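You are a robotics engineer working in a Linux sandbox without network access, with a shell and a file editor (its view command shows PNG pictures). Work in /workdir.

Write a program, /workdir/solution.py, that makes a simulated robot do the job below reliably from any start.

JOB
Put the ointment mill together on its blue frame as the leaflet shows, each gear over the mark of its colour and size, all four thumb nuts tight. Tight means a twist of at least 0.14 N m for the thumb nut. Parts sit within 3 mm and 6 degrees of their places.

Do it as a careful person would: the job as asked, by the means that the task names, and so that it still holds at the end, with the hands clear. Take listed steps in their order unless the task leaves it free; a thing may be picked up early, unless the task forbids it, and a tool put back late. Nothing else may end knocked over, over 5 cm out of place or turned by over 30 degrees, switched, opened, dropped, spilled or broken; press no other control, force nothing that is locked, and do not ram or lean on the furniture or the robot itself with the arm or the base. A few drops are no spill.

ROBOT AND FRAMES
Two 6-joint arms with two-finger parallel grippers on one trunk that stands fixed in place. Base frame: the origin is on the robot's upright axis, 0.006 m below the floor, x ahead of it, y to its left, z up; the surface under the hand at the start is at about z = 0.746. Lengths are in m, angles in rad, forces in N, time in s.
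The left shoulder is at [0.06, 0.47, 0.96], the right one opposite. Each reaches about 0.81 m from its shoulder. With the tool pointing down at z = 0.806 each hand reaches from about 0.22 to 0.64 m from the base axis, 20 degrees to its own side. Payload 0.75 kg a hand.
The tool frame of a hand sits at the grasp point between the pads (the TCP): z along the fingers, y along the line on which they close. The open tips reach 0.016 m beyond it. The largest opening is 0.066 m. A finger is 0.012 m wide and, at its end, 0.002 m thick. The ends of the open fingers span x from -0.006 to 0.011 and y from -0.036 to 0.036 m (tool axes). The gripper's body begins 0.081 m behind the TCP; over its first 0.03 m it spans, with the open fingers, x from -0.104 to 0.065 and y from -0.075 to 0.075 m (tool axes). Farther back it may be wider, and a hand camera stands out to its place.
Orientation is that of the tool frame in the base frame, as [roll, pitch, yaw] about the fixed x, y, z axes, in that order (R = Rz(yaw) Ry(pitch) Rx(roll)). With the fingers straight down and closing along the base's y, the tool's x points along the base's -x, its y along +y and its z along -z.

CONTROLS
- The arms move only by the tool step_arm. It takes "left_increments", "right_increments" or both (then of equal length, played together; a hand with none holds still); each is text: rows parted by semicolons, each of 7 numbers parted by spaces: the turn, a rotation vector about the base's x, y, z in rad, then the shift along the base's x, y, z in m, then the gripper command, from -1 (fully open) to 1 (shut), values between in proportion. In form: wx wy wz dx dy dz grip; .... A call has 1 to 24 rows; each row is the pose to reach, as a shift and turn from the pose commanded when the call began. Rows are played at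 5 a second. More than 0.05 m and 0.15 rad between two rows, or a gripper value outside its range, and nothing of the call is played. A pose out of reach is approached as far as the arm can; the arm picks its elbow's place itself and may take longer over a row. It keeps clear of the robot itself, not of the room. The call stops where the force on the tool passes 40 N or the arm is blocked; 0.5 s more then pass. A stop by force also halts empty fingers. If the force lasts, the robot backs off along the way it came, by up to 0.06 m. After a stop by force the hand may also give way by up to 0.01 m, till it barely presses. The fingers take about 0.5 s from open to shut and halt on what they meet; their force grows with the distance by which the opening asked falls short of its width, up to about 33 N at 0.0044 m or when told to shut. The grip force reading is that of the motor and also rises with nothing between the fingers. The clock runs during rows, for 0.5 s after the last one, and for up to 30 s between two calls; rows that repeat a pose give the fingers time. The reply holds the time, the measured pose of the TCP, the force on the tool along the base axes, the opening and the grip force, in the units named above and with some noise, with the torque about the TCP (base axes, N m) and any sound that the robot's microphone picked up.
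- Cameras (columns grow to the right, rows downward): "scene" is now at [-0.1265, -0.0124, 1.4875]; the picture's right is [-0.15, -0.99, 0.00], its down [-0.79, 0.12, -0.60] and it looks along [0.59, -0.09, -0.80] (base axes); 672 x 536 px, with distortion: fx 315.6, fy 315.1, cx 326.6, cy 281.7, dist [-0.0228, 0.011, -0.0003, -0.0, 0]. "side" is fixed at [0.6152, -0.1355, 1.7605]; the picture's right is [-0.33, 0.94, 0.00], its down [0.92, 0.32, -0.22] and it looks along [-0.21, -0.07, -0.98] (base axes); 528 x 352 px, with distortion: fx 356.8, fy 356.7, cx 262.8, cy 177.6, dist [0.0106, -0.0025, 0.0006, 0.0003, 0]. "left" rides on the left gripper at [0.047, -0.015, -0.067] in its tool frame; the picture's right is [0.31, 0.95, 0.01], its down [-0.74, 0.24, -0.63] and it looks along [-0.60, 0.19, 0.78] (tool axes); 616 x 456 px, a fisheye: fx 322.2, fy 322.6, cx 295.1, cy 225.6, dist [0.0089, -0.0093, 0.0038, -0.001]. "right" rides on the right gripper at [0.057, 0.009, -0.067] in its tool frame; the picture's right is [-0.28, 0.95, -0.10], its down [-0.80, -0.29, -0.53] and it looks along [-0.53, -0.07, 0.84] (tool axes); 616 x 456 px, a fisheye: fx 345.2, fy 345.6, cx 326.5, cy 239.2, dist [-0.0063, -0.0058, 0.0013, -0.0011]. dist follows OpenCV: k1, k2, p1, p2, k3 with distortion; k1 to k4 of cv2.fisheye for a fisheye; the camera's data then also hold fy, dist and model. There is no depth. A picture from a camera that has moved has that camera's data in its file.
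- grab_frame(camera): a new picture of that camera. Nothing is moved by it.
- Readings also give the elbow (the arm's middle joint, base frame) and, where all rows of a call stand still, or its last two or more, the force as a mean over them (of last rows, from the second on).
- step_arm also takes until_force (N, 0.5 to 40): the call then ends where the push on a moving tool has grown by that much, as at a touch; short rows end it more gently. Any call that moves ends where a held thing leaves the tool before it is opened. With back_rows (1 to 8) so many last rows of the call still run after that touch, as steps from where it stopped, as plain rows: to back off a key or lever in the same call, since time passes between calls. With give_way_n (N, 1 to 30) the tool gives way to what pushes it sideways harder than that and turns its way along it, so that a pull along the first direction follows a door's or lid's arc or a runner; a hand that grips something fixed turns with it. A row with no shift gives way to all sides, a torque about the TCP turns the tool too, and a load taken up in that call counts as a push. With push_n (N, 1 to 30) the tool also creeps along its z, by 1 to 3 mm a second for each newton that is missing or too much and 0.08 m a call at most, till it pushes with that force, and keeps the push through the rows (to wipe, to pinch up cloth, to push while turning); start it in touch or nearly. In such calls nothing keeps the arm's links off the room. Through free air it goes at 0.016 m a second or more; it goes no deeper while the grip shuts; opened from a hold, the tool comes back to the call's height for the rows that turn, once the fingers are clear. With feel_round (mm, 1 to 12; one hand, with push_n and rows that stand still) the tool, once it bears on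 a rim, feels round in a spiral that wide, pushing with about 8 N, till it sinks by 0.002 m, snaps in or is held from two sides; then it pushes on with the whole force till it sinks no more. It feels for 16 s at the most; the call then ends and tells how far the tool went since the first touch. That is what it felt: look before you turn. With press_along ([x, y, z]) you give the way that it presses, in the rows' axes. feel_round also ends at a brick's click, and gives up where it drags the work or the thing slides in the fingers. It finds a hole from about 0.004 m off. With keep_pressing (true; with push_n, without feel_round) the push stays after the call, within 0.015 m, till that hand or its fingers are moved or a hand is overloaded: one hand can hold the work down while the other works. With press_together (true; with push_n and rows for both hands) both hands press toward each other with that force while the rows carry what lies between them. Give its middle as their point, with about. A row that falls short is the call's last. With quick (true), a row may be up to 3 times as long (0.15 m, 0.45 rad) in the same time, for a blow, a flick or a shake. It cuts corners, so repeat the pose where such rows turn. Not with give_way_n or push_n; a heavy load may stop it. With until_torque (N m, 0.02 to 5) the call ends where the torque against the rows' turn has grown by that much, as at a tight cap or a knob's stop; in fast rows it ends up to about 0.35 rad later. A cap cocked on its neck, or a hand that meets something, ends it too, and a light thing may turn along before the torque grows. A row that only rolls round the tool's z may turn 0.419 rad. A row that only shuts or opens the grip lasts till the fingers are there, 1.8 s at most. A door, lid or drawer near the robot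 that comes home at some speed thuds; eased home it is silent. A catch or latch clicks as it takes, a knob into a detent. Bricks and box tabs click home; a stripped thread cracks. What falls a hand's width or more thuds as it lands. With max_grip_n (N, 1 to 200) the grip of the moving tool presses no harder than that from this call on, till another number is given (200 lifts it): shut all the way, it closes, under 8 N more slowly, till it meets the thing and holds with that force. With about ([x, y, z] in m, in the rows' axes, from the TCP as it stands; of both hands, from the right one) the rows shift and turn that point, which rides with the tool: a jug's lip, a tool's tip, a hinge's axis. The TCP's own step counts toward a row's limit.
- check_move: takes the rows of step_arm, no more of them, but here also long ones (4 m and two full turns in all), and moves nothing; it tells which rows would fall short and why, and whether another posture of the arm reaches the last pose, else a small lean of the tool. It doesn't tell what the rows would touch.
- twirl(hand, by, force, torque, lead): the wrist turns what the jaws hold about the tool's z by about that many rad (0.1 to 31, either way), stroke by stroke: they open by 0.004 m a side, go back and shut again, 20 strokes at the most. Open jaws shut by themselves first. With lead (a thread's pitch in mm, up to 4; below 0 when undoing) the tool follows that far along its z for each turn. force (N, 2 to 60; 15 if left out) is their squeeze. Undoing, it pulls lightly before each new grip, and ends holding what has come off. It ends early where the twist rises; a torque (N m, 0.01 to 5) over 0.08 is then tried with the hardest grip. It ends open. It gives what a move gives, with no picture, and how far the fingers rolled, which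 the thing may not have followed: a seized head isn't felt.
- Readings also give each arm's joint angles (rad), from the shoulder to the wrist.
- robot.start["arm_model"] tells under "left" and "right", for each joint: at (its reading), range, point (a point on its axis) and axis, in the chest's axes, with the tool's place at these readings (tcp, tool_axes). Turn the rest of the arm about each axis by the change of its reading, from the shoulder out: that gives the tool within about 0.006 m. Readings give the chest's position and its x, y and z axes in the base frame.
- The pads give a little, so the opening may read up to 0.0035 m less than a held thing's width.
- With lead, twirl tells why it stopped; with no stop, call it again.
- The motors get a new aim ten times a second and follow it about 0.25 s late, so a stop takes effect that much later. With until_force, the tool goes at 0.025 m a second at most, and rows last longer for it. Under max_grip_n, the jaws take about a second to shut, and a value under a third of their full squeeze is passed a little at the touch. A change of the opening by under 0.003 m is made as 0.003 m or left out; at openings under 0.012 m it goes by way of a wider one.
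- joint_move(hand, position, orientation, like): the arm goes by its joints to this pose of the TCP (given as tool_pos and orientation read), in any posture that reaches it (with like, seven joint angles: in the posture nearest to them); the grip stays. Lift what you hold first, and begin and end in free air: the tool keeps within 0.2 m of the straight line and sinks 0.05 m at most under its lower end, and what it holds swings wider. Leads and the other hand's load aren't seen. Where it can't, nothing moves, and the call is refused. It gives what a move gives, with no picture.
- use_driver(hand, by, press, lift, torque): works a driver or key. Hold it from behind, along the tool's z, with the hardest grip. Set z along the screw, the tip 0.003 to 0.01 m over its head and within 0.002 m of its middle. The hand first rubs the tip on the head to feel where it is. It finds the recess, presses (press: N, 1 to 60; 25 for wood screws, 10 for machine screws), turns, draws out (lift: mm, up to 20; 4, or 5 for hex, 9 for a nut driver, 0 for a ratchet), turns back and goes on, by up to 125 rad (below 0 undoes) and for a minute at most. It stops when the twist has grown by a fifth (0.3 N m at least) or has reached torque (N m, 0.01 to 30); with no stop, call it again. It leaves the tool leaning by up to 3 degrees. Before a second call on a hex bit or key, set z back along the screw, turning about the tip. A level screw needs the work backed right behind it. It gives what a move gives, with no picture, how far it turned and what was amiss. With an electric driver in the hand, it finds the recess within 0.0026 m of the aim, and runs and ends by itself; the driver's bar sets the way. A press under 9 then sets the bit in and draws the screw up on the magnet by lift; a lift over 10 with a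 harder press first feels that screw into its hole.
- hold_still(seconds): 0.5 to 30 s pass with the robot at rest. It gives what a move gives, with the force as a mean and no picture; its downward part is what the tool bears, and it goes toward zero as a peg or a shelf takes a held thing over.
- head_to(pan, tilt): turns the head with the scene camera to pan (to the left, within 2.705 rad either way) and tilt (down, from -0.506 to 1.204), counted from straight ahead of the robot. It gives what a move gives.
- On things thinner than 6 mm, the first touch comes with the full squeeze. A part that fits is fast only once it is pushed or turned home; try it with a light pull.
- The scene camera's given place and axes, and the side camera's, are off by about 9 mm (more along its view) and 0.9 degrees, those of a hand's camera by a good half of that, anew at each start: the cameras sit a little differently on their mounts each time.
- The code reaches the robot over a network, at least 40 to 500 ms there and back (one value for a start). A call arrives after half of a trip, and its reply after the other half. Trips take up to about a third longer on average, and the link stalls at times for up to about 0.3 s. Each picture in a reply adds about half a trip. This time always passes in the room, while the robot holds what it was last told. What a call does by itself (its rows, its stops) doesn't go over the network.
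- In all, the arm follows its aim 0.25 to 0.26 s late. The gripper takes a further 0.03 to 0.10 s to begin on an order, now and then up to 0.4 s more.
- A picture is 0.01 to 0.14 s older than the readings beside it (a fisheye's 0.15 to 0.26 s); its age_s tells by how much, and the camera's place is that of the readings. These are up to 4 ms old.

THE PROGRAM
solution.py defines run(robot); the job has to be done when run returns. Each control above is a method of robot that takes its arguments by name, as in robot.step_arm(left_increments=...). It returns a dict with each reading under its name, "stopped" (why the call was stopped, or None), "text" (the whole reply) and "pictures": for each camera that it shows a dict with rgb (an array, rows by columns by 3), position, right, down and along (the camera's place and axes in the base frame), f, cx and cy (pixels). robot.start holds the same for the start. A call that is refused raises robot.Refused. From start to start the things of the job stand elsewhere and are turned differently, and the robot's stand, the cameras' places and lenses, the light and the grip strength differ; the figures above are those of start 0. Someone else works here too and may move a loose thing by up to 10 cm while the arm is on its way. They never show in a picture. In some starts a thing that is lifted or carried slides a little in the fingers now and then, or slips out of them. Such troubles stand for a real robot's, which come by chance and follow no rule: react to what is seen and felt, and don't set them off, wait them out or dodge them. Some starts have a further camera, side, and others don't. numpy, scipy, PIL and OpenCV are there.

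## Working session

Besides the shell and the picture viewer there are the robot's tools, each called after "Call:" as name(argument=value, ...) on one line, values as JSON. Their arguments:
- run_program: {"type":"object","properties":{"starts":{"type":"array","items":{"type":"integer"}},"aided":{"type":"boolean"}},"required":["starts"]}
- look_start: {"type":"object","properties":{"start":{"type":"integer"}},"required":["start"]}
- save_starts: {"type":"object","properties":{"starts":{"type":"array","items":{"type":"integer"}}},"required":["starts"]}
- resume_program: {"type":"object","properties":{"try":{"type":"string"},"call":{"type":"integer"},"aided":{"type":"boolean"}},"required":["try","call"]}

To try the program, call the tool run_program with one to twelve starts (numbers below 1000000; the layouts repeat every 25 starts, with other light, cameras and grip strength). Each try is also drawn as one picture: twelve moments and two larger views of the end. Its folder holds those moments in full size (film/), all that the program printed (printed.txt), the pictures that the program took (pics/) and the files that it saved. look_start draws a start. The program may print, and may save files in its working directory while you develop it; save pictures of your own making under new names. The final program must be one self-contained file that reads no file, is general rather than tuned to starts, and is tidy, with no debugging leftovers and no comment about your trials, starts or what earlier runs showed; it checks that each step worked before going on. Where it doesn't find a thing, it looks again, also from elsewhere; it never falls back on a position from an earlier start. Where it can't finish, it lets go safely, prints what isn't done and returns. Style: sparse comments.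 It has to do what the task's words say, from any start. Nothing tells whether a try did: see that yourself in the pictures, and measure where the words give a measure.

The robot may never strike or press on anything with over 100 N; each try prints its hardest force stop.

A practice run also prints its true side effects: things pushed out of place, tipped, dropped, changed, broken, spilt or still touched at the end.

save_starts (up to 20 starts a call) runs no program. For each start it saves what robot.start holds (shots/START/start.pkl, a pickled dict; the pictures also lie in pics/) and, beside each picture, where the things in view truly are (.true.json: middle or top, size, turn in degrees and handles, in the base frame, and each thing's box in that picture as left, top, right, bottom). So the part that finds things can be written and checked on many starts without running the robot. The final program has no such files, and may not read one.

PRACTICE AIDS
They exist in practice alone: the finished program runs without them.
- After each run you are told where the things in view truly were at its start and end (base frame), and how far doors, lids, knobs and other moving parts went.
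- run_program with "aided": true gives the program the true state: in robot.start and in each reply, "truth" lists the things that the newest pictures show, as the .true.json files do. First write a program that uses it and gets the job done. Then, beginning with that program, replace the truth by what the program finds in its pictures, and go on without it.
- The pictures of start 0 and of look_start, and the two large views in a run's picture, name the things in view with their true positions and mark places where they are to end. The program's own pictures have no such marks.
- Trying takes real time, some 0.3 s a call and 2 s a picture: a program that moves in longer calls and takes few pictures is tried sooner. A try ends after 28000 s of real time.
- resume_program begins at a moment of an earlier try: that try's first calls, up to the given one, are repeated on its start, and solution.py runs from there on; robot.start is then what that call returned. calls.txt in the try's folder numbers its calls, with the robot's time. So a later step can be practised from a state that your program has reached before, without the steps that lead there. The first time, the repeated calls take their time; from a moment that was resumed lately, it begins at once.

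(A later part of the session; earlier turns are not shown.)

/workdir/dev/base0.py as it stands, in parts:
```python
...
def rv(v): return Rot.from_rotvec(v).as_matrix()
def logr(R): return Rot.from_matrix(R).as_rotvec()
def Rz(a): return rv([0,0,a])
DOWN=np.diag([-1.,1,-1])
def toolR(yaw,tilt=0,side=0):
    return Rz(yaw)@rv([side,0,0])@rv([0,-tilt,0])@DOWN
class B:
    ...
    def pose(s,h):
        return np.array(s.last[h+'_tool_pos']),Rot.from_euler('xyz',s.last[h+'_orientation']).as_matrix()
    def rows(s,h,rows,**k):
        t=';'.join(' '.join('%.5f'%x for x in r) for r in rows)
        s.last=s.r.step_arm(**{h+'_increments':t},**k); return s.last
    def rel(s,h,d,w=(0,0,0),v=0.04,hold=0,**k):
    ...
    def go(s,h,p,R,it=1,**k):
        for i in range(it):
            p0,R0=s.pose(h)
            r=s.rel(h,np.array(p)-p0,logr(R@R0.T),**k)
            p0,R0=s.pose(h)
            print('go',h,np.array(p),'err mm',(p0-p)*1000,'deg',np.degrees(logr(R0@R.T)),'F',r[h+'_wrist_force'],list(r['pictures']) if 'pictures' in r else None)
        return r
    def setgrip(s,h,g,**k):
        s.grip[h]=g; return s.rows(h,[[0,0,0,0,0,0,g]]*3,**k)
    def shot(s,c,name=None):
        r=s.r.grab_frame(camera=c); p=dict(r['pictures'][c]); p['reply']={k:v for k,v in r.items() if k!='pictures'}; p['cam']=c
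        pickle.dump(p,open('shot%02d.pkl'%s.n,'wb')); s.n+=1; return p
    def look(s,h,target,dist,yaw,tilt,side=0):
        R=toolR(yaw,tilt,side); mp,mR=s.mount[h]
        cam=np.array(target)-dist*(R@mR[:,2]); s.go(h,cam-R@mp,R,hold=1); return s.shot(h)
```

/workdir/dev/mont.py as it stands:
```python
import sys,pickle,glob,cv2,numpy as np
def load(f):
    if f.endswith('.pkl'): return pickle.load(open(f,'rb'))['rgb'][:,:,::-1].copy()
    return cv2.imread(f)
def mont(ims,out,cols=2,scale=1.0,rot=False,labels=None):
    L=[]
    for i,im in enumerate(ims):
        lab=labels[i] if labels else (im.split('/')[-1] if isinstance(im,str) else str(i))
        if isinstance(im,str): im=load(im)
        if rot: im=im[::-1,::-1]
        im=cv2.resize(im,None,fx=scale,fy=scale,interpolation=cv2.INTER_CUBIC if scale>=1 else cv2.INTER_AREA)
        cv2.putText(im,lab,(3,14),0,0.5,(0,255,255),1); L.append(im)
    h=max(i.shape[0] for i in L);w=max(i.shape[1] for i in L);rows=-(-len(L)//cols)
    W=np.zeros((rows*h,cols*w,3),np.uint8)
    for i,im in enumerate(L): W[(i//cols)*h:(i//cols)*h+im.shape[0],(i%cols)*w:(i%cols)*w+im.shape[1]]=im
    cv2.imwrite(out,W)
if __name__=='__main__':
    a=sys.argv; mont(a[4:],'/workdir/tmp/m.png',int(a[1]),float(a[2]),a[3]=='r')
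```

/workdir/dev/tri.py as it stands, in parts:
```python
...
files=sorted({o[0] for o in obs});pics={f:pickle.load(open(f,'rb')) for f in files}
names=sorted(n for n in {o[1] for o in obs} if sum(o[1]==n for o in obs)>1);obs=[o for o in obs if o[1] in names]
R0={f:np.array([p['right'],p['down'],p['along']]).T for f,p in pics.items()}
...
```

```bash
cd /workdir; sed -i "s/for o in obs)>1);/for o in obs)>1 or n=='f_fl');/" dev/tri.py; python3 dev/tri.py
```

```text
runs/004_start0/shot02.pkl [ 2.1  0.7 -3.3] [-1.6  0.2 -1.9]
runs/004_start0/shot03.pkl [ 1.5  1.2 -3.5] [-0.8 -0.6 -1.7]
runs/004_start0/shot04.pkl [-1.3  3.7 -3.2] [-0.7  0.  -2.3]
runs/004_start0/shot05.pkl [-5.2  1.5 -3.3] [-0.5  0.2 -2.1]
runs/005_start0/shot12.pkl [ 2.7  9.7 -8.8] [-4.2  1.6 -1.4]
runs/005_start0/shot14.pkl [-7.9 10.3 -1.2] [-1.3  0.4 -1.8]
runs/005_start0/shot15.pkl [-8.2  3.2 -6.8] [ 0.5  0.8 -1.9]
runs/005_start0/shot16.pkl [-5.  -1.9 -5.6] [-0.7 -1.  -1.6]
runs/005_start0/shot17.pkl [ 4.3 -0.3 -3.9] [ 0.3  0.6 -1.6]
runs/005_start0/shot18.pkl [ 7.  -2.1 -5.3] [-1.3  0.  -1.6]
runs/005_start0/shot19.pkl [ 4.7 -8.1 -3.8] [-0.8 -0.2 -1.9]
runs/005_start0/shot20.pkl [ 0.  -4.2 -5.1] [-0.2  0.6 -2.1]
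runs/005_start0/shot23.pkl [-0.5 -2.9 -6.8] [-0.8  0.8 -2.6]
runs/005_start0/shot24.pkl [ 3.8 -5.1 -3.9] [-0.2 -0.  -2.5]
runs/005_start0/shot25.pkl [  7.3 -11.4  -2.8] [-0.1  1.  -2.5]
b_1f [ 3.7 69.1  9.2] e1.7 | b_1n [  3.2 -71.2   8.9] e58.4 | b_1p [ 3.7 17.5 18.1] e1.6 | b_2f [43.3 16.8  8.6] e3.3 | b_2n [  48.8 -122.8    8.9] e1.9 | c_f1 [42.2 19.1 59.3] e3.6 | c_f4 [-21.4 -22.4  38.2] e0.4 | c_p1 [-23.7  -2.8  -2.2] e0.8 | c_p3 [-23.1  13.8  -1.5] e0.9 | c_p4 [19.7 13.6  0.2] e0.6 | c_t1 [45.9 18.9 71.1] e1.6 | c_t2 [-49.3  20.4  71.2] e2.9 | c_t3 [ 15.5 -24.4  49.7] e3.1 | c_t4 [-20.  -23.6  50. ] e2.7 | f_bfl [-58.4  99.5  91.9] e0.1 | f_bfr [ 61.8 104.9  84.6] e0.2 | f_bnl [-55.7 -38.5  95.7] e0.7 | f_bnr [ 63.7 -39.4  88.4] e1.0 | f_c1 [-11.7 -43.3  22. ] e0.6 | f_c2 [ 12.3 -43.5  21.3] e0.3 | f_fl [-101.9  118.8    9.9] e0.2 | f_fr [102.  119.1  10.2] e1.4 | f_g1 [ 94.  -19.2  10.2] e2.4 | f_g2 [94.1  5.   8.8] e1.8 | f_g3 [93.9  9.2  9.4] e0.9 | f_g4 [94.4 51.3  9.4] e0.6 | f_g5 [ 76.4 -17.7   9.1] e0.5 | f_gfr [ 88.4 104.6  22.8] e3.9 | f_gnl [-87.3 -44.   22.9] e0.6 | f_gnr [ 88.3 -43.7  19.3] e19.5 | f_lab1 [-98.4 -88.6  10.7] e0.3 | f_lab2 [ -35.3 -108.1   10.9] e0.3 | f_nl [-102.3 -119.3   10.1] e2.5 | f_nr [ 102.2 -118.7   10. ] e5.7 | f_ring [  0.4 -88.1  13.5] e0.2 | f_rw1 [-53.4 106.9  62. ] e0.4 | f_rw2 [-51.4  88.2  61.2] e0.4 | f_rw3 [52.2 87.4 60.5] e0.5 | f_s1 [ 93.6 -35.    7.4] e0.3 | f_s2 [99.5 93.8 17.3] e0.9 | f_sfl [-62.7 103.3 132.8] e1.1 | f_sfr [ 63.4 100.8 133.6] e0.9 | f_snl [-59.3 -38.  134.1] e0.1 | f_snr [ 63.7 -38.6 133.4] e0.6 | f_wb [-53.5 -46.3  15.1] e1.7 | g_1 [-1.9 81.2 96.6] e4.3 | g_2 [20.5 83.1 92.6] e1.9 | g_3 [ -3.7 -84.1  98.1] e4.0 | g_4 [ 14.9 -86.1  96.1] e1.2 | g_p1 [  1.1 -65.2  89.2] e0.3 | g_p2 [ -3.7 -67.3  -9.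 ] e0.3 | g_p3 [ -7.8 -84.6  -0.3] e4.1 | g_t1 [ 14.1  19.1 116.6] e1.2 | g_t2 [ 14.  -23.4 115. ] e1.3 | h_a1 [74.2  4.7 23.6] e0.1 | h_a2 [ 73.  -14.2  21.6] e0.3 | h_c1 [-46.9  20.7  39.5] e1.1 | h_c2 [-47.4 -24.7  40.5] e1.5 | h_c3 [51.6 18.1 41.1] e1.1 | h_c4 [ 51.  -26.   40.8] e1.0 | h_e1 [-60.3  -2.1  20.5] e0.8 | h_e2 [64.1 -3.9 21.9] e0.5 | n_1 [ 0.8  3.5 15.6] e106.9 | n_2 [ -3.6 101.   14.3] e78.5 | 
```

```bash
cd /workdir; cat > dev/kin0.py <<'EOF'
L1,L2,L3=0.3059,0.3,0.2
def Ry(a): return rv([0,a,0])
SH={'left':np.array([.06,.47,.96]),'right':np.array([.06,-.47,.96])}
def fk(h,q):
    A=Rz(q[0])@Ry(q[1]);Bm=A@Ry(q[2]);R=Bm@Rz(q[3])@Ry(q[4])@Rz(q[5])
    return SH[h]+L1*A[:,2]+L2*Bm[:,2]+L3*R[:,2],R
def ik(h,p,R):
    w=p-L3*R[:,2]-SH[h];d=np.linalg.norm(w)
    e=np.arccos(np.clip((d*d-L1*L1-L2*L2)/(2*L1*L2),-1,1))
    a=np.arctan2(w[1],w[0]);s=np.arctan2(np.hypot(w[0],w[1]),w[2])-np.arctan2(L2*np.sin(e),L1+L2*np.cos(e))
    M=(Rz(a)@Ry(s+e)).T@R
    return np.array([a,s,e,np.arctan2(M[1,2],M[0,2]),np.arccos(M[2,2]),np.arctan2(M[2,1],-M[2,0])])
EOF
cat > dev/e3.py <<'EOF'
def run(robot):
    t0=time.time()
    b=B(robot); h='right'
    cmd=[b.pose(h)[0]+[0,0,0.004],DOWN]; log=[]
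    def to(q,n=1,tag=''):
        p,R=fk(h,q); d=p-cmd[0]; w=logr(R@cmd[1].T)
        r=b.rows(h,[[*(w*(i+1)/n),*(d*(i+1)/n),b.grip[h]] for i in range(n)])
        cmd[:]=p,R; log.append((tag,q.copy(),ik(h,*b.pose(h)),r[h+'_joint angles'],r[h+'_wrist_force'],r[h+'_ft_torque'],r['time_s']))
    q0=ik(h,np.array([0.38,-0.12,0.92]),toolR(0))
    to(q0,10)
    for j in range(6):
        st=0.003 if j<3 else 0.006
        for k in list(range(1,7))+list(range(5,-7,-1))+list(range(-5,1)):
            q=q0.copy();q[j]+=st*k;to(q,1,j)
    for i in range(3): to(q0,5,'hold')
    pickle.dump(log,open('log.pkl','wb'))
    print('real',time.time()-t0,b.last['time_s'])
    b.go('right',[0.36,-0.03,0.9],toolR(0),it=2)
    for yaw,t in ((-1.57,0.9),(-0.6,0.8),(-2.4,0.8)):
        b.go('left',[0.35,0.1,0.92],toolR(yaw,t))
        b.look('left',[0.36,-0.03,0.93],0.19,yaw,t)
    b.go('left',[0.3,0.3,0.95],toolR(0,-0.6))
    b.go('right',[0.3,-0.2,0.85],toolR(0,-0.6))
    for hh in ('left','right'):
        for g in (-1,-0.3,0.4,1):
            r=b.setgrip(hh,g); p=b.shot(hh); print(hh,g,r[hh+'_opening'],r[hh+'_finger_force'],b.n-1)
            p['opening']=r[hh+'_opening'];p['tool']=b.pose(hh);pickle.dump(p,open('shot%02d.pkl'%(b.n-1),'wb'))
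    b.go('right',[0.35,-0.2,0.95],toolR(0))
    a=np.radians(-19); ex=np.array([np.cos(a),np.sin(a),0]); ey=np.array([-np.sin(a),np.cos(a),0])
    c=np.array([0.499,-0.168,0])-ey*0.0593+ex*0.012
    b.setgrip('right',-0.3)
    b.go('right',c+[0,0,0.92],toolR(a),it=2)
    b.go('right',c+[0,0,0.82],toolR(a),it=2); p=b.shot('right')
    r=b.setgrip('right',1); print(r['right_opening'],r['right_finger_force'])
    for i in range(5):
        r=b.rel('right',[-0.025,-0.002,0],v=0.005,hold=1); p=b.shot('side')
        print(r['right_tool_pos'],r['right_orientation'],r['right_wrist_force'],[ (o['centre'],o['yaw']) for o in p['reply']['truth'] if o['name']=='mill frame'])
    b.rel('right',[0.01,0,0])
    b.setgrip('right',-0.3)
    b.rel('right',[0,0,0.15])
    print('real',time.time()-t0,b.last['time_s'])
EOF
cat dev/base0.py dev/kin0.py dev/e3.py > solution.py
```

```text
(no output)
```

Call:
run_program(starts=[0], aided=true)

```text
start 0: the program ran to its end; ended at 177 s after 198 calls; force stops 0; side effects: none; picture: runs/006_start0/film.png
truly, at the start (base frame, m): mill frame middle [0.499, -0.168, 0.81], turned -109.0 degrees; drive roller middle [0.61, 0.077, 0.784], turned -94.0 degrees; feed roller middle [0.492, 0.092, 0.783], turned -94.0 degrees; outlet roller middle [0.55, 0.073, 0.786], turned -94.0 degrees; clamp bar middle [0.595, -0.354, 0.756], turned -94.0 degrees; gear guard middle [0.57, -0.433, 0.803], turned -94.0 degrees; clamp bar middle [0.544, -0.392, 0.756], turned -91.0 degrees; gear guard middle [0.525, -0.488, 0.803], turned 89.0 degrees; hopper middle [0.319, -0.372, 0.766], turned -107.0 degrees; outlet chute middle [0.413, -0.332, 0.78], turned -3.0 degrees; catch pot middle [0.305, -0.049, 0.761], turned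 -65.0 degrees; thumb nut middle [0.312, 0.009, 0.753], turned -159.0 degrees; thumb nut middle [0.425, 0.017, 0.753], turned 169.0 degrees; thumb nut middle [0.334, 0.055, 0.753], turned -168.0 degrees; thumb nut middle [0.421, 0.107, 0.753], turned -163.0 degrees; roller cradle middle [0.55, 0.08, 0.759], turned -94.0 degrees
truly, at the end (base frame, m): mill frame middle [0.414, -0.2, 0.81], turned -115.0 degrees; drive roller middle [0.61, 0.077, 0.784], turned -94.0 degrees; feed roller middle [0.492, 0.092, 0.783], turned -94.0 degrees; outlet roller middle [0.55, 0.073, 0.786], turned -94.0 degrees; clamp bar middle [0.595, -0.354, 0.756], turned -94.0 degrees; gear guard middle [0.57, -0.433, 0.803], turned -94.0 degrees; clamp bar middle [0.544, -0.392, 0.756], turned -91.0 degrees; gear guard middle [0.525, -0.488, 0.803], turned 89.0 degrees; hopper middle [0.319, -0.372, 0.766], turned -107.0 degrees; outlet chute middle [0.413, -0.332, 0.78], turned -3.0 degrees; catch pot middle [0.305, -0.049, 0.761], turned -65.0 degrees; thumb nut middle [0.312, 0.009, 0.753], turned -159.0 degrees; thumb nut middle [0.425, 0.017, 0.753], turned 169.0 degrees; thumb nut middle [0.334, 0.055, 0.753], turned -168.0 degrees; thumb nut middle [0.421, 0.107, 0.753], turned -163.0 degrees; epidermis block middle [0.416, -0.554, 0.755], turned -43.0 degrees
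real 87.78733825683594 122.4
go right [ 0.36 -0.03  0.9 ] err mm [ 23.3 -81.4  13. ] deg [-0.6055  0.122  -1.4084] F [-6.6, -13.3, 0.2] []
go right [ 0.36 -0.03  0.9 ] err mm [ 23.5 -81.3  13. ] deg [-0.6055  0.122  -1.4084] F [-6.9, -14.0, -0.2] []
go left [0.35 0.1  0.92] err mm [-5.4 -5.4  8.3] deg [-0.1117  0.4487 -1.4017] F [0.0, -0.3, 3.8] []
go left [0.3392 0.0758 0.9263] err mm [-4.8406  2.2227 -3.3138] deg [ 0.2862  0.5572 -0.7324] F [-4.7, 4.8, 2.9] []
go left [0.35 0.1  0.92] err mm [-1.7 -7.4 -6.3] deg [ -1.6652  -0.167  -19.2843] F [3.8, -6.4, -3.3] []
go left [0.2611 0.0126 0.9369] err mm [ 86.157   78.5189 -22.094 ] deg [ -1.4364  -0.7753 -19.5219] F [5.7, -6.9, -4.3] []
go left [0.35 0.1  0.92] err mm [-4.3 -8.9 -6. ] deg [-1.2082  0.4967 82.9716] F [0.9, -5.0, -4.7] []
go left [0.4239 0.0566 0.9369] err mm [ 2.472  -2.2971  6.806 ] deg [-0.6175  1.8513  0.0236] F [-15.4, 10.3, -0.6] []
go left [0.3  0.3  0.95] err mm [-0.2 -1.9  0.7] deg [ 0.4111  0.7413 -1.2886] F [8.4, -4.1, -2.9] []
go right [ 0.3  -0.2   0.85] err mm [4.  1.3 6.9] deg [ 0.7374 -1.0918 -0.9897] F [0.3, 0.2, 2.8] []
left -1 0.0659 0.0 3
left -0.3 0.043 0.0 4
left 0.4 0.02 0.1 5
left 1 0.0 26.0 6
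right -1 0.0659 0.1 7
right -0.3 0.043 0.0 8
right 0.4 0.02 0.1 9
right 1 0.0 25.5 10
go right [ 0.35 -0.2   0.95] err mm [ 1.5  0.6 -9. ] deg [-0.7799  1.3745  0.1006] F [9.4, 7.9, 0.0] []
go right [ 0.491 -0.228  0.92 ] err mm [ 0.56   -2.0239  2.6   ] deg [ 0.0625 -0.8084  0.2897] F [-10.0, -6.0, -1.8] []
go right [ 0.491 -0.228  0.92 ] err mm [-0.74    0.2761  0.5   ] deg [ 0.0221 -0.0076 -0.1135] F [-12.4, -7.6, -1.5] []
go right [ 0.491 -0.228  0.82 ] err mm [-0.34    1.7761  8.1   ] deg [ 0.2091 -0.3755 -0.1699] F [1.4, 0.5, 3.3] []
go right [ 0.491 -0.228  0.82 ] err mm [-2.74    0.6761 -2.9   ] deg [-0.2258  0.5025 -0.1694] F [-4.7, -3.0, 3.3] []
0.016 32.8
[0.48, -0.2289, 0.8172] [3.114, 0.032, 2.815] [29.7, 15.1, -0.6] [([0.492, -0.172, 0.81], -110.0)]
[0.4586, -0.2356, 0.8173] [3.115, 0.032, 2.792] [29.6, 13.2, 0.0] [([0.475, -0.18, 0.81], -111.0)]
[0.4373, -0.2411, 0.817] [3.119, 0.03, 2.77] [30.4, 11.8, -0.1] [([0.457, -0.187, 0.81], -112.0)]
[0.4136, -0.2462, 0.8167] [3.121, 0.03, 2.754] [27.9, 9.7, -0.9] [([0.437, -0.194, 0.81], -113.0)]
[0.3874, -0.2499, 0.8162] [3.124, 0.026, 2.735] [26.7, 6.6, -3.7] [([0.415, -0.199, 0.81], -114.0)]
real 146.45630645751953 177.2
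```

```bash
cd /workdir; d=$(ls -d runs/* | tail -1); echo $d; grep real $d/printed.txt; python3 - <<EOF
import pickle,numpy as np
np.set_printoptions(precision=1,suppress=True,linewidth=220)
L=pickle.load(open('$d/log.pkl','rb'));q0=L[0][1]
print(L[0][1].round(3).tolist(),L[0][2].round(3).tolist(),L[0][3])
for j in range(6):
    S=[l for l in L if l[0]==j]
    print(j,'cmd',np.array([(l[1]-q0)[j] for l in S])*1000)
    print(j,'act',np.array([(l[2]-q0)[j] for l in S])*1000)
    print('  others range',np.ptp(np.array([l[2] for l in S]),axis=0)*1000)
for l in L[-3:]: print((l[2]-q0)*1000,l[4:])
EOF
python3 dev/mont.py 3 1.0 r $d/shot{00,01,02,03,06,08}.pkl
```

```text
runs/006_start0
real 87.78733825683594 122.4
real 146.45630645751953 177.2
[0.83, 0.653, 1.198, 0.0, 1.291, 0.83] [0.833, 0.646, 1.22, -0.0, 1.293, 0.828] [0.833, 0.45, 0.0, 1.417, 0.0, 1.292, 0.827]
0 cmd [  3.   6.   9.  12.  15.  18.  15.  12.   9.   6.   3.   0.  -3.  -6.  -9. -12. -15. -18. -15. -12.  -9.  -6.  -3.   0.]
0 act [  2.6   3.2   7.3   9.4  13.5  16.7  16.2  12.   10.5   8.2   4.2   3.3   0.6  -1.7  -5.3  -9.3 -10.2 -13.1 -13.9 -13.5 -12.6  -9.7  -6.   -2.1]
  others range [30.6  9.2 17.5  4.6  9.6 12.2]
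1 cmd [  3.   6.   9.  12.  15.  18.  15.  12.   9.   6.   3.   0.  -3.  -6.  -9. -12. -15. -18. -15. -12.  -9.  -6.  -3.   0.]
1 act [ 7.3  7.2  7.4 11.6 15.6 15.4 15.3 15.3 15.1 15.4 15.4 14.4 14.9 15.4 15.4 15.7 15.4 15.5 15.5 15.4 15.6 15.6 15.2 14.9]
  others range [2.1 8.5 3.4 3.8 8.2 4.2]
2 cmd [  3.   6.   9.  12.  15.  18.  15.  12.   9.   6.   3.   0.  -3.  -6.  -9. -12. -15. -18. -15. -12.  -9.  -6.  -3.   0.]
2 act [  4.1   4.1   6.8   8.2  14.5  16.2  16.2  16.2  11.7  12.5   9.4   8.3  -0.7  -1.9  -1.9  -8.5  -8.5 -10.7 -12.7  -7.8  -7.9  -4.5  -6.   -5.2]
  others range [ 1.2  2.7 28.9  3.2 12.4  3.8]
3 cmd [  6.  12.  18.  24.  30.  36.  30.  24.  18.  12.   6.   0.  -6. -12. -18. -24. -30. -36. -30. -24. -18. -12.  -6.   0.]
3 act [  1.    7.4  13.3  19.1  25.   30.1  30.1  27.2  19.1  16.1   8.7   5.   -0.2 -12.9 -12.9 -17.5 -24.1 -29.3 -31.5 -27.6 -24.8 -20.3 -13.7  -3.3]
  others range [ 1.1  1.8  8.  61.6 11.4  8.3]
4 cmd [  6.  12.  18.  24.  30.  36.  30.  24.  18.  12.   6.   0.  -6. -12. -18. -24. -30. -36. -30. -24. -18. -12.  -6.   0.]
4 act [  5.5  10.2  16.4  22.3  26.   32.5  33.3  33.5  20.5  20.3   7.1   3.6  -1.3  -3.8 -12.6 -14.5 -23.9 -24.8 -24.5 -23.4 -21.9 -15.6  -7.3   1.4]
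  others range [ 1.1  2.1  6.   6.1 58.3  3.6]
5 cmd [  6.  12.  18.  24.  30.  36.  30.  24.  18.  12.   6.   0.  -6. -12. -18. -24. -30. -36. -30. -24. -18. -12.  -6.   0.]
5 act [ -1.    9.1  13.3  13.3  18.3  25.4  25.4  17.4  18.1  10.5  10.5   6.4  -2.8  -6.  -12.1 -17.5 -29.3 -29.3 -29.3 -29.3 -18.6 -18.8 -12.2  -2.8]
  others range [ 1.6  1.5  7.6  5.9  9.2 54.7]
[-0.2 14.7  9.2 -3.9 -2.2 -2.8] ([-1.8, -3.3, -2.0], [0.28, -0.1, 0.0], 119.2)
[-0.2 14.7  9.2 -3.9 -2.2 -2.8] ([-2.2, -2.8, -2.2], [0.22, -0.13, 0.01], 120.8)
[-0.2 14.7  9.2 -3.9 -2.2 -2.8] ([-2.0, -2.8, -2.3], [0.26, -0.1, 0.02], 122.4)
```

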